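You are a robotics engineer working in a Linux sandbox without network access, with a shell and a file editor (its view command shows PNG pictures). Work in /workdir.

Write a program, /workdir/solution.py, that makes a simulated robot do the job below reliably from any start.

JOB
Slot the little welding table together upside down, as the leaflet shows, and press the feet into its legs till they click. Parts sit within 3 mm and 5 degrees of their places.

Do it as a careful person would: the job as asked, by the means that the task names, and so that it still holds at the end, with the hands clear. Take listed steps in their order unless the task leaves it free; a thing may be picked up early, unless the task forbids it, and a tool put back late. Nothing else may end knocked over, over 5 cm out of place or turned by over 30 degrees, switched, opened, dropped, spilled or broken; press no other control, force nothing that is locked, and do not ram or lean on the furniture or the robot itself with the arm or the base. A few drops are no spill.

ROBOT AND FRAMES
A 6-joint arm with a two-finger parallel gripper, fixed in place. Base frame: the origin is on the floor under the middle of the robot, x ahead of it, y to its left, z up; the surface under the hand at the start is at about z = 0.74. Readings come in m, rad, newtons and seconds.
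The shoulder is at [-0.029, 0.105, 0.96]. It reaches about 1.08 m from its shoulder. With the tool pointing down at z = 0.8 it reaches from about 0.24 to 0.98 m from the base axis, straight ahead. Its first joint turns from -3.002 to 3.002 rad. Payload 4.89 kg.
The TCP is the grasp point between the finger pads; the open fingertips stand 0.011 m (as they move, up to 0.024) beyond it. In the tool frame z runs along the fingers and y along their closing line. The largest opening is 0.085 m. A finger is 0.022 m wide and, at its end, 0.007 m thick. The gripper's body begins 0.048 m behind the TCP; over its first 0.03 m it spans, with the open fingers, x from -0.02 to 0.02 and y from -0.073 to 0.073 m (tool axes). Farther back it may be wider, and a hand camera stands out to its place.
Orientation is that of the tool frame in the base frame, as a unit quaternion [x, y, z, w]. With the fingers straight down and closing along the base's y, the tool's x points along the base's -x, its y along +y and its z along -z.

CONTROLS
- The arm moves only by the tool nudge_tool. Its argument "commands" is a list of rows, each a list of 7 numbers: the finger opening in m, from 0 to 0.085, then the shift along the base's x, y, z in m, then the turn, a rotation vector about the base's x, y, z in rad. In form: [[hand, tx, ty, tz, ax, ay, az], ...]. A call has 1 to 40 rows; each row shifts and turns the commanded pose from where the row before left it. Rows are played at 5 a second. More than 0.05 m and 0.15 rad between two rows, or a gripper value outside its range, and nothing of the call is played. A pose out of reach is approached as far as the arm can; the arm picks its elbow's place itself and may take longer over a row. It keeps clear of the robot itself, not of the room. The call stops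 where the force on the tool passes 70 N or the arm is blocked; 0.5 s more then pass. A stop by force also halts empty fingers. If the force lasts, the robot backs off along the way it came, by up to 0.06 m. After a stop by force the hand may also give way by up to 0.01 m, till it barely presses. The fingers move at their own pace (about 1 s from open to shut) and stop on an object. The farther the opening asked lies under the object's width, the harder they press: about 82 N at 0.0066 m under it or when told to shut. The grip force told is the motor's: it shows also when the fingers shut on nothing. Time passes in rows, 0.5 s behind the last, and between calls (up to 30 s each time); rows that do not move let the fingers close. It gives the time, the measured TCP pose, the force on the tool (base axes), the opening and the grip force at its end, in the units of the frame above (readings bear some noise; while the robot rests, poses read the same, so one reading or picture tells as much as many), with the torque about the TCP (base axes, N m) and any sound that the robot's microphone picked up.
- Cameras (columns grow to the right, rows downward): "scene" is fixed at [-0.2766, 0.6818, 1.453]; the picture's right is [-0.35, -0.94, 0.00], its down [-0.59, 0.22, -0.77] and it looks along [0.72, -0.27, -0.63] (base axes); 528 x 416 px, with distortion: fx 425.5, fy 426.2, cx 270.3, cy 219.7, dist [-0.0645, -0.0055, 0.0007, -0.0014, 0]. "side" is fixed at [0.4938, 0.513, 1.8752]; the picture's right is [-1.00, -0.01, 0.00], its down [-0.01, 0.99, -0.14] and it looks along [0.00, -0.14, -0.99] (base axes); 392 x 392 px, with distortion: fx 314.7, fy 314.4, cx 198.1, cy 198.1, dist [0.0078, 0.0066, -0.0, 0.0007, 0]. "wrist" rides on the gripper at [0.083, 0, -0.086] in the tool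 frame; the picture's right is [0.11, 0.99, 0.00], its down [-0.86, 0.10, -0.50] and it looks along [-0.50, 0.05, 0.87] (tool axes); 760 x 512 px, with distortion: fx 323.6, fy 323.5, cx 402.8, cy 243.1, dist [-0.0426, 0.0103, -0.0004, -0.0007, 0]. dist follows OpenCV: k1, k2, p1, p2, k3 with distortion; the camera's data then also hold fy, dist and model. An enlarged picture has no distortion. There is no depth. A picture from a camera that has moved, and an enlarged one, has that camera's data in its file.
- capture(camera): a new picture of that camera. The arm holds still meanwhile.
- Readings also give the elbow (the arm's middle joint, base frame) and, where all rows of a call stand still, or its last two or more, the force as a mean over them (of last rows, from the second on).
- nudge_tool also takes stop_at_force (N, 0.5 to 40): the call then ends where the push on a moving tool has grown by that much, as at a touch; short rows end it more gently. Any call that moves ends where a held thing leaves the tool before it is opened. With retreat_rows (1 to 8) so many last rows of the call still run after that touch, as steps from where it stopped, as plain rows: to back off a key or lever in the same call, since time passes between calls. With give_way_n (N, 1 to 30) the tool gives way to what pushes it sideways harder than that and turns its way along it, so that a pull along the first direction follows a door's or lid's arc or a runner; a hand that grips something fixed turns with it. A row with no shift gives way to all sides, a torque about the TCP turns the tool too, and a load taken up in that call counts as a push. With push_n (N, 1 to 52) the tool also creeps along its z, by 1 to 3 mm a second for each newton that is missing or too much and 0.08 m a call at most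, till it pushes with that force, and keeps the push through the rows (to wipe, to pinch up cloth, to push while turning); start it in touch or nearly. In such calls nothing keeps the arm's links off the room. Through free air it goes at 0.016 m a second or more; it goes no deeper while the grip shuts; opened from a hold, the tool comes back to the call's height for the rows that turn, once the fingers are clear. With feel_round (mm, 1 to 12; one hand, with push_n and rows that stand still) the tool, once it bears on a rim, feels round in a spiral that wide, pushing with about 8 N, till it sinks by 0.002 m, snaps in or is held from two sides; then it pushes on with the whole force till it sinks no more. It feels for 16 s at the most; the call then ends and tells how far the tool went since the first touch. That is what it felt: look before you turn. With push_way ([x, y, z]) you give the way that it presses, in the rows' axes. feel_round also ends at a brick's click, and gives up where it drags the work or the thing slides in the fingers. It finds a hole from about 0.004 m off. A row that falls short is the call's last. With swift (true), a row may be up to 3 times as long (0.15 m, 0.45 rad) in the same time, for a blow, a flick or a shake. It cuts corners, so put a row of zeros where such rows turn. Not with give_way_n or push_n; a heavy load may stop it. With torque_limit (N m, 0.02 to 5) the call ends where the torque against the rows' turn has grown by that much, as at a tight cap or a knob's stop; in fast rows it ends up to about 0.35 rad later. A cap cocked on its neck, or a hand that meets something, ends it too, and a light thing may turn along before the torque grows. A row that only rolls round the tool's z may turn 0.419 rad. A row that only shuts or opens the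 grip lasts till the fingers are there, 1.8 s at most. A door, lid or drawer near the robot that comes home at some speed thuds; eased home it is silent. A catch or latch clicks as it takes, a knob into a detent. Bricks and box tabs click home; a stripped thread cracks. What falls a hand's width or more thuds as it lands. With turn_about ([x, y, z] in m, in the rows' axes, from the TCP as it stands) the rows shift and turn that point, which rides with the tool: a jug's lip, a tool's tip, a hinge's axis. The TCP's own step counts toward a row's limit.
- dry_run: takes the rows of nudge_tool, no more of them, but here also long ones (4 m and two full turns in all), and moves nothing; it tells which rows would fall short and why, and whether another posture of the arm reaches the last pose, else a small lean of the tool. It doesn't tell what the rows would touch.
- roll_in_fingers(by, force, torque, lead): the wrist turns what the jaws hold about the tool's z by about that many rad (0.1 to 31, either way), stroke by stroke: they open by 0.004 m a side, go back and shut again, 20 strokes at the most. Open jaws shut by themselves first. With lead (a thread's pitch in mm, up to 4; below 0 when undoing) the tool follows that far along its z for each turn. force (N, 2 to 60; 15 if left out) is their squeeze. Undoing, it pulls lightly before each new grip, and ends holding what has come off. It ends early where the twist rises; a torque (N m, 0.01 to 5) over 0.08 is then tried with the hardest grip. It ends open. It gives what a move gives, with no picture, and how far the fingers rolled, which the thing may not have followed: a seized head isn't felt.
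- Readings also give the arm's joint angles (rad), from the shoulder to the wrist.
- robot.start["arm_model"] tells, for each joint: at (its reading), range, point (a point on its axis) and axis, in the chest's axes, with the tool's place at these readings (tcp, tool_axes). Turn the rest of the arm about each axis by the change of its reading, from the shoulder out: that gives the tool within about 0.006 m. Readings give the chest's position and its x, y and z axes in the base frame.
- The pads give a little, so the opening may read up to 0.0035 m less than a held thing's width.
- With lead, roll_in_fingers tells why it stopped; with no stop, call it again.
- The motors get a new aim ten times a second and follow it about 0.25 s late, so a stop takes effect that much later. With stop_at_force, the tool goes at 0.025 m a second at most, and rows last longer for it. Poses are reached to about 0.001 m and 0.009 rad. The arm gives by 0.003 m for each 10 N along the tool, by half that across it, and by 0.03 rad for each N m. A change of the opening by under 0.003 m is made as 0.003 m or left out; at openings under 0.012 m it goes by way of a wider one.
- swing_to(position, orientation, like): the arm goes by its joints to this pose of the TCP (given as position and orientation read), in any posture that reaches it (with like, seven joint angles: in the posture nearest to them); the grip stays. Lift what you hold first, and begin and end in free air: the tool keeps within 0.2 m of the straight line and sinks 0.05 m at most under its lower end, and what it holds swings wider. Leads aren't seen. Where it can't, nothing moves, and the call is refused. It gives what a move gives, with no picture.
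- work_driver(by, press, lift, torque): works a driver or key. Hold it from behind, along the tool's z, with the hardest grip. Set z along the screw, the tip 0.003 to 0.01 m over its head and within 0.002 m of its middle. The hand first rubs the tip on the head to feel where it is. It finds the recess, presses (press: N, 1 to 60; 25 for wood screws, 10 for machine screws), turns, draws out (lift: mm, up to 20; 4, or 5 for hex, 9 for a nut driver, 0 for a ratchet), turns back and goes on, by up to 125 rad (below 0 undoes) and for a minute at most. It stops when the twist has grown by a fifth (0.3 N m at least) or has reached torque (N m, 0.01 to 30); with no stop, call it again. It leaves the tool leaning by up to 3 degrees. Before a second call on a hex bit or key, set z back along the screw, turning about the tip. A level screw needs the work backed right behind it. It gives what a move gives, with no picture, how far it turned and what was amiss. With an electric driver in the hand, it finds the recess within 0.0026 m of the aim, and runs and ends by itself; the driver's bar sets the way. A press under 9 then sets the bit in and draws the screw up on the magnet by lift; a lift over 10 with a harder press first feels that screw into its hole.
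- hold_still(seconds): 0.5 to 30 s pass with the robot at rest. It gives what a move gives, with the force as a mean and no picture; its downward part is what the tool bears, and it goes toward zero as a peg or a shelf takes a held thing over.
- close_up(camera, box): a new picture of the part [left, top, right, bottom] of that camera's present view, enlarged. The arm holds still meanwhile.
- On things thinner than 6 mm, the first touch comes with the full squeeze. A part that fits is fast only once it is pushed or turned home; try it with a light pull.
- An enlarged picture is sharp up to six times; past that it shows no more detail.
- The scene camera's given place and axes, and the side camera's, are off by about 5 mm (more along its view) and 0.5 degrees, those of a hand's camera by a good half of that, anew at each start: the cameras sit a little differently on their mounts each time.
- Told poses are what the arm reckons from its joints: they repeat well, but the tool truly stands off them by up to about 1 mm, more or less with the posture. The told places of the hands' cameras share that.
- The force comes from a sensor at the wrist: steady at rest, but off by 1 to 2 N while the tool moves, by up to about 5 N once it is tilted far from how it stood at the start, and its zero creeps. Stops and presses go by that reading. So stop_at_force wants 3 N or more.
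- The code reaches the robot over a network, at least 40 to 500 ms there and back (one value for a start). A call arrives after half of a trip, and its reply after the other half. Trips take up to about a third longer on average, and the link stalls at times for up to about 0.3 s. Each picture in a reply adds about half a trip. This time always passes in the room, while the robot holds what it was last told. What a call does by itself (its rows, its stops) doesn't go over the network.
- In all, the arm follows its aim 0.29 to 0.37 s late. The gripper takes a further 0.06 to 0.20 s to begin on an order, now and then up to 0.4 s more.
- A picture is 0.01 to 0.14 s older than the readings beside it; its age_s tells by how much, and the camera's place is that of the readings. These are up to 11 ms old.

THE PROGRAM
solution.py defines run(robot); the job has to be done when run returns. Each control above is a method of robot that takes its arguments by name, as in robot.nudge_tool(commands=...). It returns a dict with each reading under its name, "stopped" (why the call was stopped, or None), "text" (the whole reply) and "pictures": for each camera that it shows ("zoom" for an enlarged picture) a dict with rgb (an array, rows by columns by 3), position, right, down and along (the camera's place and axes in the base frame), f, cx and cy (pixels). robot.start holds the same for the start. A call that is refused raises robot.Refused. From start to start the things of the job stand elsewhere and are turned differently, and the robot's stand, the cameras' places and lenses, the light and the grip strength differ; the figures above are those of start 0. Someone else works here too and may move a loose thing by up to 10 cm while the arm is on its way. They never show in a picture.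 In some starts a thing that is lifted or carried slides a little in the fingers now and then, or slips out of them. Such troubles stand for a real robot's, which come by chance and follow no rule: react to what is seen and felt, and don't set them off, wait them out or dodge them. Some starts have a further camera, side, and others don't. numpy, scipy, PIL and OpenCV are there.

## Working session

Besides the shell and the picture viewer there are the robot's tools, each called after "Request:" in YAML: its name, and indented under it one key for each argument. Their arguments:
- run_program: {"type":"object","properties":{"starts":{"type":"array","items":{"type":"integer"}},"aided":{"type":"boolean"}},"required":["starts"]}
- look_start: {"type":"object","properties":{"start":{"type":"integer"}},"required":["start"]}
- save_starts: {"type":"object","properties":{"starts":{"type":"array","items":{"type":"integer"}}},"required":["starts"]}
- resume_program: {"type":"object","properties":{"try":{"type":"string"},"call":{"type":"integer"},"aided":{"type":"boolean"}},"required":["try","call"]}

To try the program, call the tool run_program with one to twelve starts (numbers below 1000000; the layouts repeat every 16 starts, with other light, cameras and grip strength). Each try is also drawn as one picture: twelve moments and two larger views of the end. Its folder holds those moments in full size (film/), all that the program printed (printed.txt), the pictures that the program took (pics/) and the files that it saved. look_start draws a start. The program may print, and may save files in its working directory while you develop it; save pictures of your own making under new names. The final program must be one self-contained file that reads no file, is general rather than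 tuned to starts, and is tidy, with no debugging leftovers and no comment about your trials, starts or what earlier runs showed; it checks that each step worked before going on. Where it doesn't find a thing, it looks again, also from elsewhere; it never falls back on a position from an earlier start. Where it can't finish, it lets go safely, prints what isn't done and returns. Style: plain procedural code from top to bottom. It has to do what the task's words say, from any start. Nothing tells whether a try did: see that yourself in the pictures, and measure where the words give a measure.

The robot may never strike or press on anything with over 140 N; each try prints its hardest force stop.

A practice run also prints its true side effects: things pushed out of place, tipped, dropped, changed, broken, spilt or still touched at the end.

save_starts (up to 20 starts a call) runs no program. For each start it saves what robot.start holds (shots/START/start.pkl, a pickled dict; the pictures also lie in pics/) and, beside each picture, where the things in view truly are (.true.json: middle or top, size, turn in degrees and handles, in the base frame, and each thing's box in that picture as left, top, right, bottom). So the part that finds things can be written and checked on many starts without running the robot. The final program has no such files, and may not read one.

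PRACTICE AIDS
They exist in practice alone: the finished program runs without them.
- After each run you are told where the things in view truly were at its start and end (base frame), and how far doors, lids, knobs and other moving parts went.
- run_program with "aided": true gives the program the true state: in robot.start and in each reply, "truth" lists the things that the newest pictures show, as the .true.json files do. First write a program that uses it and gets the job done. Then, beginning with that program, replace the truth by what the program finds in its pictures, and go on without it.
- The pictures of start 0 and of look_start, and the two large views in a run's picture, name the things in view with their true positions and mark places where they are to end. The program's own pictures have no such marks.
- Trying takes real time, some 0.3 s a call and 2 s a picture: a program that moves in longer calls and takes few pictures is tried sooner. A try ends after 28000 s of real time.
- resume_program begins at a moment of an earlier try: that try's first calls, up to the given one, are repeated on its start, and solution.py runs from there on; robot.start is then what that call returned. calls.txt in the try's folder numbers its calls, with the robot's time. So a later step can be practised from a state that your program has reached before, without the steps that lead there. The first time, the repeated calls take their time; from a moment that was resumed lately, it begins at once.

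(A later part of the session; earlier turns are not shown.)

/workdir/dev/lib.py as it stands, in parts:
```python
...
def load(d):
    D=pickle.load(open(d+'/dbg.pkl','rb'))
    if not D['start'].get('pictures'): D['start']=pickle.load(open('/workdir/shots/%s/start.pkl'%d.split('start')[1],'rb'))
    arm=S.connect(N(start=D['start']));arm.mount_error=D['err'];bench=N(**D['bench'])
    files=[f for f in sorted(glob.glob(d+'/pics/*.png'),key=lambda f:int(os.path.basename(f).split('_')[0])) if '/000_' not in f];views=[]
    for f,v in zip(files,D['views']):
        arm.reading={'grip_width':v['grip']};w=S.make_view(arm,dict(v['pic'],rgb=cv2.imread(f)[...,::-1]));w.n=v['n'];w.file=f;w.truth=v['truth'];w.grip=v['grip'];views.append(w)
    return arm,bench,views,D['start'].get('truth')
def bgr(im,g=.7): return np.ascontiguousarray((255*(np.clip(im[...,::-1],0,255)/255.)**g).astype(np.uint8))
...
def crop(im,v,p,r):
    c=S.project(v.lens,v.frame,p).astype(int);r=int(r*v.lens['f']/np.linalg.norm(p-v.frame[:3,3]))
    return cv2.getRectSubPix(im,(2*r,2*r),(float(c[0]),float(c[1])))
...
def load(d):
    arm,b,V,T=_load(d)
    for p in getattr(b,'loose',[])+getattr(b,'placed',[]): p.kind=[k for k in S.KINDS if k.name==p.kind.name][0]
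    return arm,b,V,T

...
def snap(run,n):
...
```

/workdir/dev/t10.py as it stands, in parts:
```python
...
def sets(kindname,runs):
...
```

```bash
cd /workdir; cat dev/p3.py
```

```text
# ---------------------------------------------------------------- picking

def face_grip(bench, kind, along=0.0, down=0.0, lean=0.0, deeper=0.0):
    """The tool in a part's frame, as it holds the part by its sides."""
    spot = np.array([along, 0, -kind.grip[0] - down]) * bench.scale
    depth = (kind.grip[1] + deeper) * bench.scale - fingertip_reach(kind.width * bench.scale)
    return fingers_down(spot, 0) @ pose(turn=(0, lean, 0)) @ pose(UP * depth)


def edge_grip(bench, along, yaw, depth):
    """The tool in the frame of a rib that lies flat, as it holds the rib by its edges."""
    height = RIB_HEIGHT * bench.scale
    face = pose((along * bench.scale, 0, -height / 2), (-np.pi / 2, 0, 0))
    return face @ fingers_down(UP * (fingertip_reach(height) - depth), yaw)


def new_grip(cost, width, taking, putting=None, edgewise=False):
    """taking, putting: the tool in the part's frame as it takes the part and as it puts it down."""
    return SimpleNamespace(cost=cost, width=width, taking=taking, edgewise=edgewise,
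                           putting=taking if putting is None else putting)


def face_grips(bench, kind):
    """All ways to hold a part by its sides that keep it clear of the palm and the camera."""
    if is_rib(kind):
        spots = [(along * MM, 0) for along in (0, 20, -20, 40, -40, 55, -55, 72, -72)]
    else:
        spots = [(0, 0), (0, 0.037 if kind is LEG else 0.0035)]
    most = 10 if is_rib(kind) else 31
    body = [np.array([(-20, 20), (-40, 40), (-100, -32)]) * MM, *hand_boxes(0)[10:]]
    points, grips = lattice(kind.box * bench.scale, 0.008), []
    for lean in sorted(np.arange(-most, most + 1) * 0.1, key=abs):
        for (along, down), shallow in product(spots, (0, 1)):
            tool = face_grip(bench, kind, along, down, lean, shallow * (0.003 - kind.grip[1]))
            if gaps(points, [(tool, box) for box in body]).min() > 0.004:
                cost = 8 * abs(along) + 0.3 * (down > 0) * (abs(lean) < 0.6) + 0.5 * shallow
                grips.append(new_grip(cost, kind.width * bench.scale, tool))
    return grips


def fitting_grips(bench, kind):
    """The grips that lead to the seat.  A flat rib must allow a deep one at its middle."""
    return face_grips(bench, kind) + [
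        new_grip(0.6, RIB_HEIGHT * bench.scale, edge_grip(bench, 0, yaw, 0.013), face_grip(bench, kind), True)
        for yaw in (0, np.pi) if is_rib(kind)]


def shifting_grips(bench, kind):
    """The grips that will do to bring a fallen part to a handier place."""
    if not is_rib(kind):
        return face_grips(bench, kind)
    return [new_grip(12 * abs(along), RIB_HEIGHT * bench.scale, edge_grip(bench, along, yaw, 0), None, True)
            for along in np.array([0, 20, -20, 70, -70, 85, -85, 110, -110]) * MM
            for yaw in (0, np.pi) if abs(along) < kind.box[0, 1]]


def alike(frame, symmetry):
    return [frame @ spin(2 * np.pi * k / symmetry) for k in range(symmetry)]


def ways_round(bench, part):
    """All frames in which a part looks the same; a leg has two like ends."""
    frames = alike(part.frame, part.kind.symmetry)
    if part.kind is LEG:
        frames += [frame @ pose(UP * LEG.box[2, 0] * bench.scale, (np.pi, 0, 0)) for frame in frames]
    return frames


def drawn_back(tool, length):
    """The tool moved as nearly upward as it can be without a finger meeting the part."""
    return pose(length * unit(UP - tool[:3, 1] * tool[2, 1])) @ tool


def ease(arm, bench, tool, balls, boxes, least):
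    """How good a tool pose is to work at and to get to: up to 1, or UNFIT if not over least."""
    slope = np.arccos(np.clip(-tool[2, 2], -1, 1))
    cost, room = 0.6 * slope ** 2 + 0.2 * slope, 0.006
    if slope > 1.15 or 1 - cost < least:
        return UNFIT
    way = [drawn_back(tool, length) for length in (0, 0.045, 0.09)]
    if not (reachable(arm, way[0]) and reachable(arm, way[1])):
        return UNFIT
    for place in way:
        room = min(room, clearance(arm, bench, place, balls, boxes))
        if room < 0.0005:
            return UNFIT
    return room / 0.006 - cost - 0.03 * abs(posture(arm, tool)[1])


def along_part(part, tool):
    """How far from a part's middle the pads take it."""
    return apply(inverse(part.frame) @ tool, 0.013 * UP)[0]


def worth_trying(part, tool):
    """A rib that was stuck is taken near an end, and not where it was pulled last."""
    if not part.stuck_at:
        return True
    place = along_part(part, tool)
    return abs(place) > 0.062 and abs(place - part.stuck_at[-1]) > 0.01


def plan_move(arm, bench, parts, grips, targets, base=None):
    """Choose the part, the grip and the target that leave the most room at both ends."""
    takes = [(part, frame, obstacles(bench, part)) for part in parts for frame in ways_round(bench, part)]
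    hands = {width: hand_balls(width + FINGER_PLAY) for width in {grip.width for grip in grips}}
    plan, best, around_target = None, -5, obstacles(bench, base)
    for grip in grips if takes and targets else ():
        balls, least = hands[grip.width], best + grip.cost
        taking = [ease(arm, bench, frame @ grip.taking, balls, boxes, least - 1)
                  if worth_trying(part, frame @ grip.taking) else UNFIT for part, frame, boxes in takes]
        putting = [ease(arm, bench, target @ grip.putting, balls, around_target, least - max(taking))
                   for target in targets]
        if max(taking) + max(putting) > least:
            best = max(taking) + max(putting) - grip.cost
            part, frame, _ = takes[np.argmax(taking)]
            plan = SimpleNamespace(part=part, frame=frame, grip=grip, target=targets[np.argmax(putting)])
    if parts: log('PLAN',parts[0].kind.name,plan and np.r_[best,plan.frame[:3,3]*1000,plan.grip.taking[0,2],plan.grip.taking[0,3]*1000])
    return plan


def set_fingers(arm, opening):
    arm.opening = opening
    move(arm, [], rest=3)


def squeeze(arm, width):
    set_fingers(arm, max(0, width - 0.009))
    return holds(arm, width)


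def holds(arm, width):
    return abs(arm.reading["grip_width"] - 0.97 * width) < 0.0015 + 0.06 * width


def overhead(arm, bench, tool):
    """The tool lifted to where its fingers are above all that stands on the bench."""
    return within_reach(arm, raised(tool, max(0, bench.height + 0.17 - tool[2, 3])))


def let_go(arm, bench, width):
    """Take the load off, open the fingers a little, rise clear and open them wide."""
    move(arm, [raised(arm.aim, measured(arm)[2, 3] - arm.aim[2, 3] - MM)])
    set_fingers(arm, min(max(width, arm.reading["grip_width"]) + FINGER_PLAY, WIDE_OPEN))
    move(arm, [drawn_back(arm.aim, 0.045)], step=0.015)
    glide(arm, [overhead(arm, bench, arm.aim)])
    set_fingers(arm, WIDE_OPEN)


def look_at(arm, bench, kind, frame):
    """Where a part is that should be at this frame.  None if it shows from nowhere."""
    box, start = apply(frame, corners(kind.box * bench.scale + (-0.025, 0.025))), arm.aim
    for roll in (None, -0.8, 0.8):
        if roll:
            travel(arm, bench, viewpoint(arm, bench, box.mean(0), 0.25, roll))
        found, matched = refine(bench, [photograph(arm, box)], kind, frame)
        log('look',matched,(inverse(frame)@found)[:3,3]*1000)
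        if matched > 0.45:
            if roll:
                travel(arm, bench, start)
            return found
    return None


def new_legs(arm, bench):
    """Tells whether a leg has turned up near the hand, where it could be knocked over."""
    legs = find_parts(bench, [photograph(arm)], LEG, arm.aim[:3, 3], 0.22, 0.65)
    new = [leg for leg in legs if not overlaps(bench, leg, bench.loose)]
    if new: log('NEWLEG',[(l.frame[:3,3],l.merit) for l in new])
    remember(bench, new)
    return bool(new)


def take_hold(arm, tool, grip):
    """Bring the open fingers to a part and shut them.  Tells whether they have it.

    Beside a flat rib they feel for what it lies on, and stay just clear of that.
    """
    if grip.edgewise:
        move(arm, [drawn_back(tool, -0.006)], step=0.002, stop_at_force=4)
        lowest = arm.aim[2, 3] - tool[2, 3]
        log('EDGE',lowest*1000)
        there = move(arm, [drawn_back(tool, max(lowest + 0.0015, -0.003))], rest=2)
    else:
        there = move(arm, [tool], step=0.004, rest=2, stop_at_force=6)
    return there and squeeze(arm, grip.width)


def lever_out(arm, bench, part):
    """Raise the held end of a rib that is wedged in its rack, until it comes free."""
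    start, end = arm.aim, np.sign(along_part(part, arm.aim))
    pivot = apply(part.frame, np.array([-0.7 * end * part.kind.box[0, 1], 0, -RIB_HEIGHT]) * bench.scale)
    for angle in np.arange(0.04, 0.3, 0.04):
        move(arm, [turned_about(start, pivot, -end * angle * part.frame[:3, 1])], rest=2)
        if np.linalg.norm(arm.reading["ft_force"]) > 55:
            return False
    return True


def tip_onto_pad(arm, bench, held):
    """Change the grip on a rib from its edges to its faces.

    With the fingers pointing a little upward and the rib standing on the lower
    pad, it leans toward the palm and lies down on that pad as the grip loosens.
    """
    ahead = outward(arm, bench.plate[:3, 3])
    place = np.r_[(arm.shoulder + 0.62 * ahead)[:2], bench.height + 0.42]
    upright = fingers_down(place, heading(ahead) + np.sign(held.frame[1, 2]) * np.pi / 2)
    if not (holds(arm, held.width) and travel(arm, bench, raised(upright, -0.28), held)):
        return
    glide(arm, [upright, leaned(arm, upright, np.pi / 2 + 0.3)])
    if holds(arm, held.width):
        set_fingers(arm, held.width + 0.005)
        held.width = held.kind.width * bench.scale
        squeeze(arm, held.width)
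        top = held.frame[2, 3] - held.width / 2 - RIB_HEIGHT * bench.scale
        held.frame = inverse(fingers_down(top * UP, 0))
    log('TIPPED',arm.reading['grip_width'])
    glide(arm, [upright])


def lift(arm, bench, part, width):
    """Raise the gripped part from where it lies.  Tells whether it gave way."""
    if part.stuck_at and not lever_out(arm, bench, part):
        return False
    return move(arm, [drawn_back(arm.aim, 0.04)], step=0.005, stop_at_force=30) or not holds(arm, width)


def pick(arm, bench, plan):
    """Take the planned part.  Gives it with its frame in the tool's, or None."""
    part, grip = plan.part, plan.grip
    travel(arm, bench, overhead(arm, bench, drawn_back(plan.frame @ grip.taking, 0.045)))
    frame = look_at(arm, bench, part.kind, plan.frame)
    if new_legs(arm, bench) and frame is not None:
        return None
    forget(bench, part)
    if frame is None:
        return None
    set_fingers(arm, grip.width + FINGER_PLAY)
    glide(arm, [drawn_back(frame @ grip.taking, 0.045)])
    if take_hold(arm, frame @ grip.taking, grip):
        held = SimpleNamespace(kind=part.kind, frame=inverse(grip.taking), width=grip.width,
                               grip=grip.putting, source=arm.aim, askew=part.fallen or bool(part.stuck_at))
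        held.frame[[0, 2], 3] = (inverse(measured(arm)) @ frame)[[0, 2], 3]
        if lift(arm, bench, part, grip.width):
            return held
        log('STUCK')
        move(arm, [held.source], step=0.005)
        if is_rib(part.kind) and not grip.edgewise:
            part.stuck_at.append(along_part(part, held.source))
            bench.loose.append(part)
    let_go(arm, bench, grip.width)
    return None


def set_down(arm, bench, held, tool):
    if holds(arm, held.width) and travel(arm, bench, drawn_back(tool, 0.03), held):
        move(arm, [drawn_back(tool, -0.004)], step=0.002, stop_at_force=5)


def touch_with_fingertips(arm, bench, point, yaw):
    """Set the shut fingers on a thing from above."""
    tool = min((within_reach(arm, fingers_down(point + 0.06 * UP, yaw + turn)) for turn in (0, np.pi)),
               key=lambda tool: abs(posture(arm, tool)[1]))
    tool = pose(point - apply(tool, UP * fingertip_reach(0))) @ tool
    set_fingers(arm, 0)
    travel(arm, bench, raised(tool, 0.05))
    move(arm, [raised(tool, -0.02)], step=0.002, stop_at_force=12)


def withdraw(arm, bench):
    move(arm, [raised(arm.aim, 0.04)], step=0.015)
    glide(arm, [overhead(arm, bench, arm.aim)])
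    set_fingers(arm, WIDE_OPEN)


# ---------------------------------------------------------------- fallen parts

def handy_places(arm, bench, part):
    """Poses in which a fallen part is easier to take: on the combs, or on a free spot."""
    kind, here, boxes = part.kind, middle_of(bench, part), obstacles(bench, part)
    points = lattice(kind.box * bench.scale, 0.008)
    if is_rib(kind):
        flat = pose(np.array([0, -RIB_HEIGHT / 2, kind.width / 2 - COMB_DEPTH]) * bench.scale, (np.pi / 2, 0, 0))
        places = [frame @ flat for slot in bench.slots for frame in alike(slot, 2)]
        places = [place for place in places if gaps(apply(raised(place, 0.004), points), boxes).min() > 0.003]
        return sorted(places, key=lambda place: np.linalg.norm(place[:3, 3] - here))[:6]
    spots = np.array([np.r_[(a + b)[:2] / 2, bench.height] for a, b in product(bench.spots, repeat=2)])
    spots = spots[[reachable(arm, fingers_down(spot + 0.2 * UP, heading(-outward(arm, spot)))) for spot in spots]]
    room = np.minimum(gaps(spots + 0.02 * UP, boxes), 0.1)
    spot = spots[np.argmax(room - 0.05 * np.linalg.norm(spots - here, axis=1))]
    places = []
    for facing in alike(pose(spot, UP * heading(outward(arm, spot))), 8):
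        for tilt in np.arange(0, np.arccos(np.clip(part.frame[2, 2], -1, 1)) + 0.8, np.pi / 2):
            place = facing @ pose(turn=(0, tilt, 0)) @ pose(-kind.box.mean(1) * bench.scale)
            places.append(raised(place, bench.height - apply(place, points)[:, 2].min()))
    return places


def plan_shift(arm, bench, part):
    """A move of a fallen part to a handy place, where it is to end as nearly upright as it can."""
    places, grips = handy_places(arm, bench, part), shifting_grips(bench, part.kind)
    for upright in (1, 0, -1):
        plan = plan_move(arm, bench, [part], grips, [place for place in places if round(place[2, 2]) == upright])
        if plan:
            return plan
    return None


def shift_part(arm, bench, plan):
    """Carry out a planned shift.  Gives the place at which the part was last."""
    held = pick(arm, bench, plan)
    if not held:
        return middle_of(bench, plan.part)
    set_down(arm, bench, held, plan.target @ inverse(held.frame))
    place = apply(arm.aim @ held.frame, held.kind.box.mean(1))
    log('SHIFTED',holds(arm,held.width),round(plan.target[2,2]))
    let_go(arm, bench, held.width)
    return place


def drag_part(arm, bench, part):
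    """Press on a part that cannot be gripped and draw it toward the most room."""
    place, boxes = middle_of(bench, part), obstacles(bench, part)
    points = apply(raised(part.frame, 0.01), lattice(part.kind.box * bench.scale, 0.015))
    shift = max(disc(0 * UP, 0.02), key=lambda shift: np.minimum(gaps(points + shift / 2, boxes), 0.02).mean())
    log('DRAG',shift*1000)
    touch_with_fingertips(arm, bench, place, heading(part.frame[:3, 0]))
    move(arm, [raised(arm.aim, -0.004)], rest=1)
    move(arm, [pose(shift) @ arm.aim], step=0.003, stop_at_force=25)
    withdraw(arm, bench)
    forget(bench, part)
    return place


# ---------------------------------------------------------------- fitting

def seats(bench, kind):
    """Where the parts of a kind belong, in the order in which they are put in.

    side: the way a tipped part is slid to find the seat.
    ledge: the way from the seat to a level place on which a rib can stand.
    """
    if kind is FOOT:
        return [SimpleNamespace(kind=kind, base=leg, side=0 * UP, frame=raised(leg.frame, 0.014 * bench.scale))
                for leg in bench.placed if leg.kind is LEG]
    if kind is LONG_RIB:
        places = [((0, y, 32), 0, (0, np.sign(y), 0), (0, 8 * np.sign(y), 0)) for y in (46, 76, -46, -76)]
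    elif kind is CROSS_RIB:
        places = [((x, 0, 32), np.pi / 2, (0, 0, 0), (9 * np.sign(x) * np.sign(91 - abs(x)), 15, 0))
                  for x in (76, 106, -76, -106)]
    else:
        places = [((91 * x, 61 * y, 110), 0, (-x, -y, 0), (0, 0, 0)) for x in (1, -1) for y in (1, -1)]
    axes, size = bench.plate[:3, :3], MM * bench.scale
    return [SimpleNamespace(kind=kind, base=None, side=axes @ side, ledge=axes @ ledge * size,
                            frame=bench.plate @ pose(np.array(top) * size, UP * yaw))
            for top, yaw, side, ledge in places]


def offering(bench, held, target, shift, tilt=(0, 0, 0)):
    """The tool pose that holds the part so far from its seat, tipped about its underside."""
    underside = apply(target, UP * held.kind.box[2, 0] * bench.scale)
    return pose(shift) @ turned_about(target, underside, tilt) @ inverse(held.frame)


def height_over_seat(arm, bench, held, target):
    underside = UP * held.kind.box[2, 0] * bench.scale
    return (apply(measured(arm) @ held.frame, underside) - apply(target, underside))[2]


def look_in_hand(arm, bench, held):
    """Measure how the part sits between the fingers.  How deep a rib sits does not show."""
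    kind, frame = held.kind, measured(arm) @ held.frame
    view = photograph(arm, apply(frame, corners(kind.box * bench.scale + (-0.015, 0.015))))
    if is_rib(kind):
        slides, spread = [0], np.array([0.001, 0.0006, 0, 0, 0, 0.004])
    else:
        slides, spread = np.arange(-0.003, kind.grip.sum(), 0.003), np.array([4, 0.6, 3, 4, 20, 4]) * MM
    best, frame = 0.35, view.tool @ held.frame
    for slide in slides:
        guess = raised(view.tool @ held.frame, -slide)
        found, matched = fit_pose([view], kind.edges, guess, bench.scale, spread, (0.004, 0.002, 0.001, 0.0005, 0))
        merit = matched + (0.4 if is_rib(kind) else 0.15 * (abs(slide) < MM))
        if merit > best:
            best, frame = merit, found
    d=inverse(view.tool@held.frame)@frame;log('inhand',best,d[:3,3]*1000,turn_between(np.eye(4),d)*1000,'T',truth_near(kind,frame,bench))
    held.frame = inverse(view.tool) @ frame


def grip_afresh(arm, bench, held, target, ledge):
    """Stand a rib beside its seat, let it settle between loose fingers and take it as planned."""
    beside = ledge + UP * held.kind.depth * bench.scale
    move(arm, [pose(ledge) @ arm.aim], rest=2, stop_at_force=8)
    move(arm, [offering(bench, held, target, beside - 0.02 * UP)], step=0.002, stop_at_force=5)
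    log('REGRIP',(height_over_seat(arm, bench, held, target)-beside[2])*1000)
    resting = pose(beside) @ target
    set_fingers(arm, 0.012)
    move(arm, [resting @ held.grip], step=0.004, rest=2, stop_at_force=8)
    squeeze(arm, held.width)
    held.frame = inverse(held.grip)
    held.frame[[0, 2], 3] = (inverse(measured(arm)) @ resting)[[0, 2], 3]
    move(arm, [raised(arm.aim, 0.008), offering(bench, held, target, beside * UP + 0.008 * UP)], step=0.008)


def insert(arm, bench, held, target, side):
    """Lower the part into its seat.  Without a lead-in it goes in tipped, low edge first."""
    kind, rim = held.kind, held.kind.depth * bench.scale
    tilt = np.cross(UP, side) * kind.tilt

    def at(across, height, tipped=1.0):
        return offering(bench, held, target, side * across + UP * height, tilt * tipped)

    if not move(arm, [at(-0.002, rim + 0.007)], rest=2, stop_at_force=8):
        return False
    if kind.tilt:
        move(arm, [at(-0.002, rim - 0.004)], step=0.001, stop_at_force=4)
        touch = height_over_seat(arm, bench, held, target)
        log('touch',(touch-rim)*1000)
        low = max(touch - 0.003, rim - 0.005)
        sweep = [at(-0.002, low + 0.001), at(kind.sweep, low), at(kind.sweep / 2, low - 0.002)]
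        righting = [at(0, low - 0.003, tipped) for tipped in (0.8, 0.6, 0.4, 0.2, 0)]
        if not (touch < rim + 0.003 and holds(arm, held.width)
                and move(arm, sweep, step=0.001) and move(arm, righting)):
            return False
    move(arm, [at(0, -0.012, 0)], step=0.002, stop_at_force=20)
    log('pushed',0,0,height_over_seat(arm, bench, held, target)*1000)
    return holds(arm, held.width) and height_over_seat(arm, bench, held, target) < 0.0025


def clicked(arm):
    return "snap" in arm.heard or "click" in arm.heard


def press_till_click(arm):
    """Push straight down, a little harder each time, until the click is heard."""
    start = measured(arm)[2, 3]
    while not clicked(arm) and arm.reading["ft_force"][2] < 58 and measured(arm)[2, 3] > start - 0.004:
        if not move(arm, [raised(arm.aim, -0.002)], rest=1):
            break
    log('click' if clicked(arm) else 'NOCLICK',arm.reading["ft_force"])


def press_home(arm, bench, seat):
    """Press a foot that has not clicked yet with the shut fingers."""
    top = seat.frame[:3, 3]
    for _ in range(2):
        if not clicked(arm):
            touch_with_fingertips(arm, bench, top, heading(outward(arm, top)))
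            press_till_click(arm)
            withdraw(arm, bench)
    return clicked(arm)


def carry_and_insert(arm, bench, held, seat, target):
    """Tells whether the held part got all the way into its seat."""
    hover = UP * (held.kind.depth * bench.scale + 0.008)
    if holds(arm, held.width):
        travel(arm, bench, offering(bench, held, target, hover + 0.03 * UP), held)
    for attempt in range(4):
        if not holds(arm, held.width):
            break
        if not move(arm, [offering(bench, held, target, hover)], rest=2, stop_at_force=6):
            held.askew = True
            move(arm, [raised(arm.aim, 0.012)], step=0.008)
        if is_rib(held.kind) and (held.askew or attempt) and holds(arm, held.width):
            grip_afresh(arm, bench, held, target, seat.ledge)
        if not holds(arm, held.width):
            break
        look_in_hand(arm, bench, held)
        if insert(arm, bench, held, target, seat.side):
            return True
        if holds(arm, held.width):
            move(arm, [raised(arm.aim, hover[2] + 0.01 - height_over_seat(arm, bench, held, target))], step=0.008)
    return False


def seat_part(arm, bench, plan, seat):
    """Carry out a plan that leads to the seat.  Gives the place at which the part was last."""
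    held = pick(arm, bench, plan)
    if not held:
        return middle_of(bench, plan.part)
    if plan.grip.edgewise:
        tip_onto_pad(arm, bench, held)
    home = carry_and_insert(arm, bench, held, seat, plan.target)
    if home and seat.kind is FOOT:
        press_till_click(arm)
    if not home:
        log('PUTBACK' if holds(arm,held.width) else 'LOST',seat.kind.name,arm.aim[2,3]-bench.height)
        set_down(arm, bench, held, held.source)
    place = arm.aim[:3, 3]
    let_go(arm, bench, held.width)
    near = np.hypot(*(place - seat.frame[:3, 3])[:2]) < 0.09
    frame = look_at(arm, bench, seat.kind, seat.frame) if near else None
    if frame is not None and home:
        bench.placed.append(new_part(seat.kind, seat.frame))
        new_legs(arm, bench)
    elif frame is not None:
        bench.loose.append(new_part(seat.kind, frame, fallen=True))
    return place


def fill_seat(arm, bench, seat):
    """Get a part into this seat, going after any that has been moved or has slipped away."""
    kind, count, arm.heard = seat.kind, len(bench.placed), ""
    grips, targets = fitting_grips(bench, kind), alike(seat.frame, min(kind.symmetry, 4))
    for _ in range(10):
        fallen = [part for part in bench.loose if part.kind is kind and part.fallen]
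        standing = [part for part in bench.loose if part.kind is kind and not part.fallen]
        if any(distance(part.frame, bench.plate) < 0.13 for part in fallen):
            standing = []
        if plan := plan_move(arm, bench, fallen, grips, targets, seat.base):
            place = seat_part(arm, bench, plan, seat)
        elif fallen and (plan := plan_shift(arm, bench, fallen[0])):
            place = shift_part(arm, bench, plan)
        elif plan := plan_move(arm, bench, standing, grips, targets, seat.base):
            place = seat_part(arm, bench, plan, seat)
        elif fallen or standing:
            place = drag_part(arm, bench, (fallen + standing)[0])
        else:
            raise Trouble(f"a {kind.name} was not found")
        if len(bench.placed) > count:
            return
        if missing(bench, kind) > 0:
            search(arm, bench, kind, place)
    raise Trouble(f"a {kind.name} could not be put into its place")


def note_racks(bench):
    """The racks lie under the ribs: a base, and a comb near each end."""
    for rib in [part for part in bench.loose if is_rib(part.kind)]:
        bench.slots.append(rib.frame)
        half = rib.kind.box[0, 1]
        for left, right, depth in ((-0.84, 0.84, 0.039), (-0.77, -0.55, COMB_DEPTH), (0.55, 0.77, COMB_DEPTH)):
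            box = np.array([(left * half, right * half), (-0.022, 0.022), (-rib.kind.top, -depth)])
            bench.fixtures.append((rib.frame, box * bench.scale))


def run(robot):
    arm = connect(robot)
    bench = SimpleNamespace(loose=[], placed=[], fixtures=[], slots=[])
    views = find_plate(arm, bench)
    bench.steel = colour_at(views, apply(bench.plate, disc(0 * UP, 0.07)))
    survey(arm, bench, KINDS, 3)
    bench.spots = [part.frame[:3, 3] for part in bench.loose]
    note_racks(bench)
    for kind in KINDS:
        for seat in seats(bench, kind):
            fill_seat(arm, bench, seat)
            if kind is FOOT:
                press_home(arm, bench, seat)
    travel(arm, bench, viewpoint(arm, bench, bench.plate[:3, 3], 0.4))
    log('DONE');photograph(arm);final_check(bench)
```

```bash
cd /workdir; cat dev/hook.py; echo ------; cat dev/sab.py; echo ------; cat dev/sm.py; echo -----; cat dev/t10.py; echo ----; cat dev/lib.py; ls; ls runs | tail -20
```

```text
# ---- debugging hooks
import pickle as _pk, time as _tm, traceback as _tb
np.set_printoptions(precision=2,suppress=True,linewidth=200)
_V=[];_L=[];_X={}
def log(*a):
    _L.append(' '.join(str(np.round(x,4)) if isinstance(x,(float,np.floating)) else str(x) for x in a))
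class _R:
    def __init__(s,r): s._r=r;s.start=r.start;s.Refused=r.Refused;s.n=0
    def __getattr__(s,k):
        def f(**kw):
            r=getattr(s._r,k)(**kw);s.n+=1;_X['n']=s.n;_X['truth']=r.get('truth')
            if 'position' in r:
                ex={a:b for a,b in r.items() if a not in('stopped','text','clock','position','orientation','ft_force','ft_torque','grip_width','finger_force','joint angles','elbow',"joints allow a turn about the tool's z of",'chest position','chest axes','truth','pictures','mean force') and not a.startswith('stopped in')}
                log(f'  #{s.n}',r['clock'],len(kw.get('commands',[])),r['position'],r['ft_force'],r['ft_torque'],r['grip_width'],r['finger_force'],(r['stopped'] or '')[:110].replace('the force on the tool changed by as much as was asked; the commanded pose now lies on the ','F '),ex or '')
            return r
        return f
_mv=make_view
def make_view(arm,picture):
    v=_mv(arm,picture);_X['arm']=arm
    _V.append(dict(n=_X.get('n'),pic={k:x for k,x in picture.items() if k!='rgb'},grip=arm.reading['grip_width'],truth=_X.get('truth')));log(f'  #{_X.get("n")} picture')
    v.n=_X.get('n');return v
_cal=calibrate
def calibrate(arm,bench,views,reaches):
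    r=_cal(arm,bench,views,reaches);_X['bench']=bench
    log('calib',len(views),r,bench.plate[:3,3]*1000,np.degrees(heading(bench.plate[:3,0])),bench.plate[:2,2]*1000,bench.scale,arm.mount_error[:3,3]*1000,turn_between(np.eye(4),arm.mount_error)*1000);return r
def truth_near(kind,frame,bench):
    c=apply(frame,kind.box.mean(1)*bench.scale);T=[t for t in _X.get('truth') or [] if kind.name in t['name']]
    if not T: return ''
    t=min(T,key=lambda t:np.linalg.norm(t['centre']-c));return np.r_[(t['centre']-c)@frame[:3,:3]*1000,t['tilt']].round(1)
def final_check(bench):
    if _X.get('truth'):
        E=np.array([truth_near(p.kind,p.frame,bench) for p in bench.placed]);E[:,3]=np.minimum(E[:,3],180-E[:,3]);log('FINAL',np.abs(E).max(0))
import copy as _cp
_S={}
def _snap(bench): _S[_X.get('n')]=_pk.dumps({k:v for k,v in vars(bench).items()})
_pp=plan_move
def plan_move(arm,bench,*a):
    _snap(bench);return _pp(arm,bench,*a)
_se=search
def search(arm,bench,kind,place):
    _snap(bench);return _se(arm,bench,kind,place)
_run=run
def run(robot):
    t=_tm.process_time()
    robot=_R(robot)
    try: _run(robot)
    except Exception: log(_tb.format_exc());print(_tb.format_exc()[-60:])
    finally:
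        log('cpu',_tm.process_time()-t)
        a=_X.get('arm');b=_X.get('bench')
        _pk.dump(dict(snaps=_S,views=_V,start=robot.start,err=a and a.mount_error,bench=b and {k:v for k,v in vars(b).items() if k!='views'}),open('dbg.pkl','wb'))
        open('log.txt','w').write('\n'.join(_L)+'\n')
------
# ---- practice only: make parts fall on purpose
_tr=travel;_Z={}
def travel(arm,bench,goal,held=None):
    if 'rng' not in _Z:
        _Z['rng']=np.random.default_rng(int(arm.camera['f']*1000)+SEED);_Z['kinds']=[KINDS[i] for i in SAB]
    if not(held and any(held.kind is k for k in _Z['kinds']) and not held.askew and _Z['rng'].random()<PROB): return _tr(arm,bench,goal,held)
    R=arm.robot
    class W:
        def nudge_tool(s,commands,**kw):
            k=int(_Z['rng'].integers(0,len(commands)-1));o=commands[0][0];c=[list(r) for r in commands[:k+3]]
            for r in c[k:]: r[0]=held.width+.008
            R.nudge_tool(commands=c);r=dict(R.nudge_tool(commands=[[o,0,0,0,0,0,0]]*3));r['stopped']='sab';return r
    arm.robot=W()
    try: return _tr(arm,bench,goal,held)
    finally: arm.robot=R
------
"""short summary of runs: sm.py GLOB"""
import sys,glob,re,numpy as np
num=lambda l:[float(x) for x in re.findall(r'-?\d+\.?\d*(?:e[-+]?\d+)?',l)]
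for d in sorted(glob.glob('/workdir/runs/'+sys.argv[1]+'*'),key=lambda d:(d.split('_')[0],int(d.split('start')[1]))):
    L=open(d+'/log.txt').read().split('\n');o=[];n=0;kind='';plans=0;cl=[];grip=0
    for l in L:
        v=num(l)
        if l.startswith('  #'):
            n=int(v[0])
            if 'passed its limit' in l or 'blocked' in l or 'left the tool' in l or 'out of reach' in l or ('heard' in l and 'snap' not in l): o.append(f'#{n} '+l[l.rindex(']')+1:][:75] if 'reach' not in l else f'#{n} reach')
            if len(v)>13: grip=max(grip,v[13])
        elif l.startswith('PLAN'):
            kind=l[5:8];plans+=1
            if v and v[0]<1.0: o.append(f'#{n} plan {kind} {v and (v[0],v[4],round(v[5]))}')
        elif l.startswith('look') and (v[0]<.6 or max(map(abs,v[1:]))>2): o.append(f'#{n} look {kind} {np.round(v,1).tolist()}')
        elif l.startswith('inhand') and (v[7:] and max(map(abs,v[7:]))>3.2 and kind in('leg','foo') or v[0]<.39): o.append(f'#{n} hand {kind} {v[0]:.2f} x{v[1]:.1f} z{v[3]:.1f} p{v[5]:.0f} T{v[7:]}')
        elif l.startswith('pushed') and abs(v[2])>2: o.append(f'#{n} pushed {kind} {v[2]}')
        elif l.startswith('click'): cl.append(round(v[2]))
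        elif re.match('[A-Z]{4}',l): o.append(f'#{n} '+re.sub(r'(\.\d\d)\d+',r'\1',re.sub(' +',' ',l))[:110])
    print(d.split('/')[-1],'plans',plans,'grip',grip,'clicks',len(cl),'|',re.sub(r'np.float64|array|[()\[\],]| 0\.\d+ \d+\.\d stopped in|the held thing |; the comm[^|]*','',' | '.join(o))[:int(sys.argv[2]) if len(sys.argv)>2 else 330])
-----
"""offline test of find_fallen: t10.py KIND [runs...]"""
from lib import *
import re,time
def sets(kindname,runs):
    for run in runs:
        n=0;kind=None;seen=[]
        for l in open(f'/workdir/runs/{run}/log.txt'):
            if l.startswith('  #'): n=int(l.split()[0][1:])
            if l.startswith('SEARCH'): kind=[k for k in S.KINDS if k.name==l[7:].strip()][0];at=n
            if l.lower().startswith('fallen') and kindname in kind.name:
                arm,b,views=snap(run,at);V=views(n-5,n)
                if len(V)!=3: continue
                if not hasattr(b,'leaflet'): b.leaflet=b.fixtures[1:2]
                v=V[0];ray=v.tool[:3,:3]@S.pose(turn=(0,-.17,0))[:3,2];c=v.frame[:3,3]+ray*(b.height+.02-v.frame[2,3])/ray[2]
                known=[S.middle_of(b,p) for p in b.loose+b.placed if p.kind is kind]+[np.zeros(3)]
                T=[t for w in V for t in w.truth or [] if kind.name in t['name'] and min(np.linalg.norm(t['centre']-k) for k in known)>.008 and np.linalg.norm(t['centre']-c)<.2]
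                key=(tuple(np.round(T[0]['centre'],2)) if T else None,tuple(np.round(c/2,1)))
                if key in seen or not T and sum(k[0] is None for k in seen)>=2: continue
                seen.append(key);yield run,n,kind,b,V,c,T and T[0]
if __name__=='__main__':
    ims=[];out=[]
    for run,n,kind,b,V,c,t in sets(sys.argv[1],[os.path.basename(d) for g in sys.argv[2:] for d in sorted(glob.glob('/workdir/runs/'+g+'*'))]):
        p=S.find_fallen(b,V,kind,c,.2);m=S.middle_of(b,p);tilt=np.degrees(np.arccos(np.clip(p.frame[2,2],-1,1)))
        if t:
            e=np.linalg.norm(t['centre']-m)*1000;dt=abs(tilt-t['tilt']);dt=min(dt,abs(180-tilt-t['tilt'])) if kind is S.LEG else dt
            bad=e>3 or dt>8 or p.merit<.72
            out.append(f"{p.merit:.2f}"+(f"[{run[1:3]}_{run[9:]}#{n} e{e:.0f} t{t['tilt']}/{tilt:.0f} off{np.linalg.norm(t['centre']-c)*100:.0f}]" if bad else ''))
            if bad: ims.append(np.vstack([cv2.resize(crop(draw(v,N(edges=kind.body),p.frame,b.scale),v,np.array(t['centre']),np.ptp(kind.box,axis=1).max()*.6+.015),(150,150),interpolation=cv2.INTER_AREA) for v in V]))
        else: out.append(f'-{p.merit:.2f}')
    print(' '.join(out))
    if ims: cv2.imwrite(f'/workdir/dev/{sys.argv[1]}.png',np.hstack(ims[:10]))
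----
import pickle,cv2,numpy as np,sys,glob,json,types,os
sys.path.insert(0,'/workdir/dev');from mont import mont
from types import SimpleNamespace as N
np.set_printoptions(precision=2,suppress=True,linewidth=200)
S=types.ModuleType('S');exec(compile(''.join(open(f).read() for f in sorted(glob.glob('/workdir/dev/p[0-9].py'))),'/workdir/solution.py','exec'),S.__dict__)
def load(d):
    D=pickle.load(open(d+'/dbg.pkl','rb'))
    if not D['start'].get('pictures'): D['start']=pickle.load(open('/workdir/shots/%s/start.pkl'%d.split('start')[1],'rb'))
    arm=S.connect(N(start=D['start']));arm.mount_error=D['err'];bench=N(**D['bench'])
    files=[f for f in sorted(glob.glob(d+'/pics/*.png'),key=lambda f:int(os.path.basename(f).split('_')[0])) if '/000_' not in f];views=[]
    for f,v in zip(files,D['views']):
        arm.reading={'grip_width':v['grip']};w=S.make_view(arm,dict(v['pic'],rgb=cv2.imread(f)[...,::-1]));w.n=v['n'];w.file=f;w.truth=v['truth'];w.grip=v['grip'];views.append(w)
    return arm,bench,views,D['start'].get('truth')
def bgr(im,g=.7): return np.ascontiguousarray((255*(np.clip(im[...,::-1],0,255)/255.)**g).astype(np.uint8))
def draw(v,K,f,s,im=None,g=.5,c=(0,255,0)):
    im=bgr(v.lens['rgb'],g) if im is None else im
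    h=S.find_edges(v,K.edges,f,s,0)
    if h:
        for e,m in zip(K.edges[h.shown],h.matched):
            p=(S.project(v.lens,v.frame,S.apply(f,e[:2]*s))*16).astype(int);cv2.line(im,tuple(p[0].tolist()),tuple(p[1].tolist()),c if m else (0,0,255),1,cv2.LINE_AA,4)
    return im
def crop(im,v,p,r):
    c=S.project(v.lens,v.frame,p).astype(int);r=int(r*v.lens['f']/np.linalg.norm(p-v.frame[:3,3]))
    return cv2.getRectSubPix(im,(2*r,2*r),(float(c[0]),float(c[1])))
_load=load
def load(d):
    arm,b,V,T=_load(d)
    for p in getattr(b,'loose',[])+getattr(b,'placed',[]): p.kind=[k for k in S.KINDS if k.name==p.kind.name][0]
    return arm,b,V,T

S.log=lambda *a:None;S.truth_near=lambda *a:''
def snap(run,n):
    d='/workdir/runs/'+run;D=pickle.load(open(d+'/dbg.pkl','rb'))
    if not D['start'].get('pictures') or 'rgb' not in D['start']['pictures'].get('scene',{}): D['start']=pickle.load(open(sorted(glob.glob('/workdir/runs/*_start'+run.split('start')[1]+'/dbg.pkl'),key=os.path.getsize)[-1],'rb'))['start']
    arm=S.connect(N(start=D['start']));arm.mount_error=D['err'];b=N(**pickle.loads(D['snaps'][max(k for k in D['snaps'] if k<=n)]))
    for p in b.loose+b.placed: p.kind=[k for k in S.KINDS if k.name==p.kind.name][0]
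    files=[f for f in sorted(glob.glob(d+'/pics/*.png'),key=lambda f:int(os.path.basename(f).split('_')[0])) if '/000_' not in f][-len(D['views']):]
    def views(a,z):
        out=[]
        for f,v in zip(files,D['views']):
            if a<=v['n']<=z:
                arm.reading={'grip_width':v['grip']};w=S.make_view(arm,dict(v['pic'],rgb=cv2.imread(f)[...,::-1]));w.n=v['n'];w.truth=v['truth'];out.append(w)
        return out
    return arm,b,views
__pycache__
dev
pics
runs
shots
solution.py
start0
015_start0
015_start11
015_start12
015_start14
015_start15
015_start3
015_start4
015_start5
015_start7
015_start8
015_start9
016_start15
017_start0
018_start0
019_start1
019_start10
019_start13
019_start14
019_start2
019_start6
```

```bash
cd /workdir/dev; cp p1.py bak4_p1.txt; cp p2.py bak4_p2.txt; cp p3.py bak4_p3.txt
cat > t11.py <<'E'
"""cache the sets of fallen-part views"""
from t10 import *
import sys
kind=sys.argv[1];out=[]
for run,n,k,b,V,c,t in sets(kind,[os.path.basename(d) for g in sys.argv[2:] for d in sorted(glob.glob('/workdir/runs/'+g+'*'))]):
    out.append((run,n,c,t))
    if t: print(run[2:],n,np.round(t['centre'],3),t['tilt'],round((t['centre'][2]-b.height)*1000),round(np.linalg.norm(t['centre']-c)*100),end=' | ')
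print(len(out), out[0][3])
pickle.dump(out,open(f'sets_{kind}.pkl','wb'))
E
python3 t11.py foot 019 | cut -c1-3000
```

```text
9_start1 450 [0.78 0.35 0.74] 180 11 12 | 9_start1 471 [0.82 0.04 0.75] 90 14 1 | 9_start1 525 [0.66 0.51 0.74] 180 11 10 | 9_start1 546 [0.5  0.73 0.74] 180 11 1 | 9_start1 567 [0.5  0.73 0.75] 90 15 1 | 9_start1 595 [0.5  0.73 0.75] 90 15 20 | 9_start1 607 [0.5  0.73 0.75] 90 15 20 | 9_start1 613 [0.5  0.73 0.75] 90 15 1 | 9_start10 653 [0.48 0.53 0.75] 90 15 1 | 9_start10 681 [0.48 0.53 0.75] 90 15 19 | 9_start10 693 [0.48 0.53 0.75] 90 15 19 | 9_start10 735 [0.48 0.53 0.75] 90 15 20 | 9_start10 1085 [0.47 0.59 0.75] 90 16 6 | 9_start10 1121 [0.47 0.59 0.75] 90 16 16 | 9_start2 414 [0.46 0.63 0.78] 15 45 4 | 9_start2 426 [0.46 0.63 0.78] 15 45 17 | 9_start2 456 [0.46 0.63 0.78] 15 45 18 | 9_start2 462 [0.46 0.63 0.78] 15 45 19 | 9_start2 486 [0.46 0.63 0.77] 12 44 2 | 9_start2 512 [0.46 0.63 0.77] 12 44 20 | 9_start2 518 [0.46 0.63 0.77] 12 44 20 | 9_start2 524 [0.46 0.63 0.77] 12 44 20 | 9_start2 613 [0.47 0.62 0.77] 13 43 2 | 9_start2 633 [0.47 0.62 0.77] 13 43 19 | 9_start2 639 [0.47 0.62 0.77] 13 43 20 | 9_start2 705 [0.47 0.62 0.77] 13 43 20 | 9_start2 779 [0.47 0.62 0.77] 14 43 20 | 9_start2 943 [0.47 0.62 0.77] 14 43 2 | 9_start2 959 [0.47 0.62 0.77] 14 43 20 | 9_start2 965 [0.47 0.62 0.77] 14 43 20 | 9_start2 1057 [0.4  0.56 0.77] 13 43 9 | 9_start2 1103 [0.4  0.56 0.77] 13 43 15 | 9_start2 1115 [0.4  0.56 0.77] 13 43 13 | 9_start6 463 [0.55 0.43 0.79] 0 54 8 | 9_start6 504 [0.71 0.33 0.75] 180 12 2 | 9_start6 525 [0.85 0.21 0.75] 90 15 1 | 9_start6 743 [0.86 0.2  0.75] 90 15 1 | 9_start6 817 [0.86 0.2  0.75] 90 15 20 | 9_start6 835 [0.86 0.2  0.75] 90 15 20 | 9_start6 956 [1.   0.05 0.74] 44 9 18 | 9_start6 962 [1.   0.05 0.74] 44 9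 13 | 9_start6 968 [1.   0.05 0.74] 44 9 1 | 9_start6 1019 [1.   0.05 0.74] 44 9 20 | 51 {'name': 'rubber foot', 'centre': [0.782, 0.348, 0.745], 'size': [0.031, 0.031, 0.025], 'yaw': -178.0, 'tilt': 180, 'foot_top_z': [0.733, 0.758]}
```

```bash
cd /workdir/dev; cat > t12.py <<'E'
from lib import *
sets=pickle.load(open('sets_foot.pkl','rb'))
ims=[]
for run,n,c,t in sets:
    if (run[4:],n) in [('start1',450),('start1',471),('start1',567),('start10',653),('start10',1085),('start2',486),('start6',525),('start6',968)]:
        arm,b,views=snap(run,n);V=views(n-5,n)
        ims.append(np.vstack([cv2.resize(crop(bgr(v.lens['rgb'],.55),v,np.array(t['centre']),.028),(130,130),interpolation=cv2.INTER_CUBIC) for v in V]))
cv2.imwrite('foot.png',np.hstack(ims))
E
python3 t12.py
```

```text
(no output)
```

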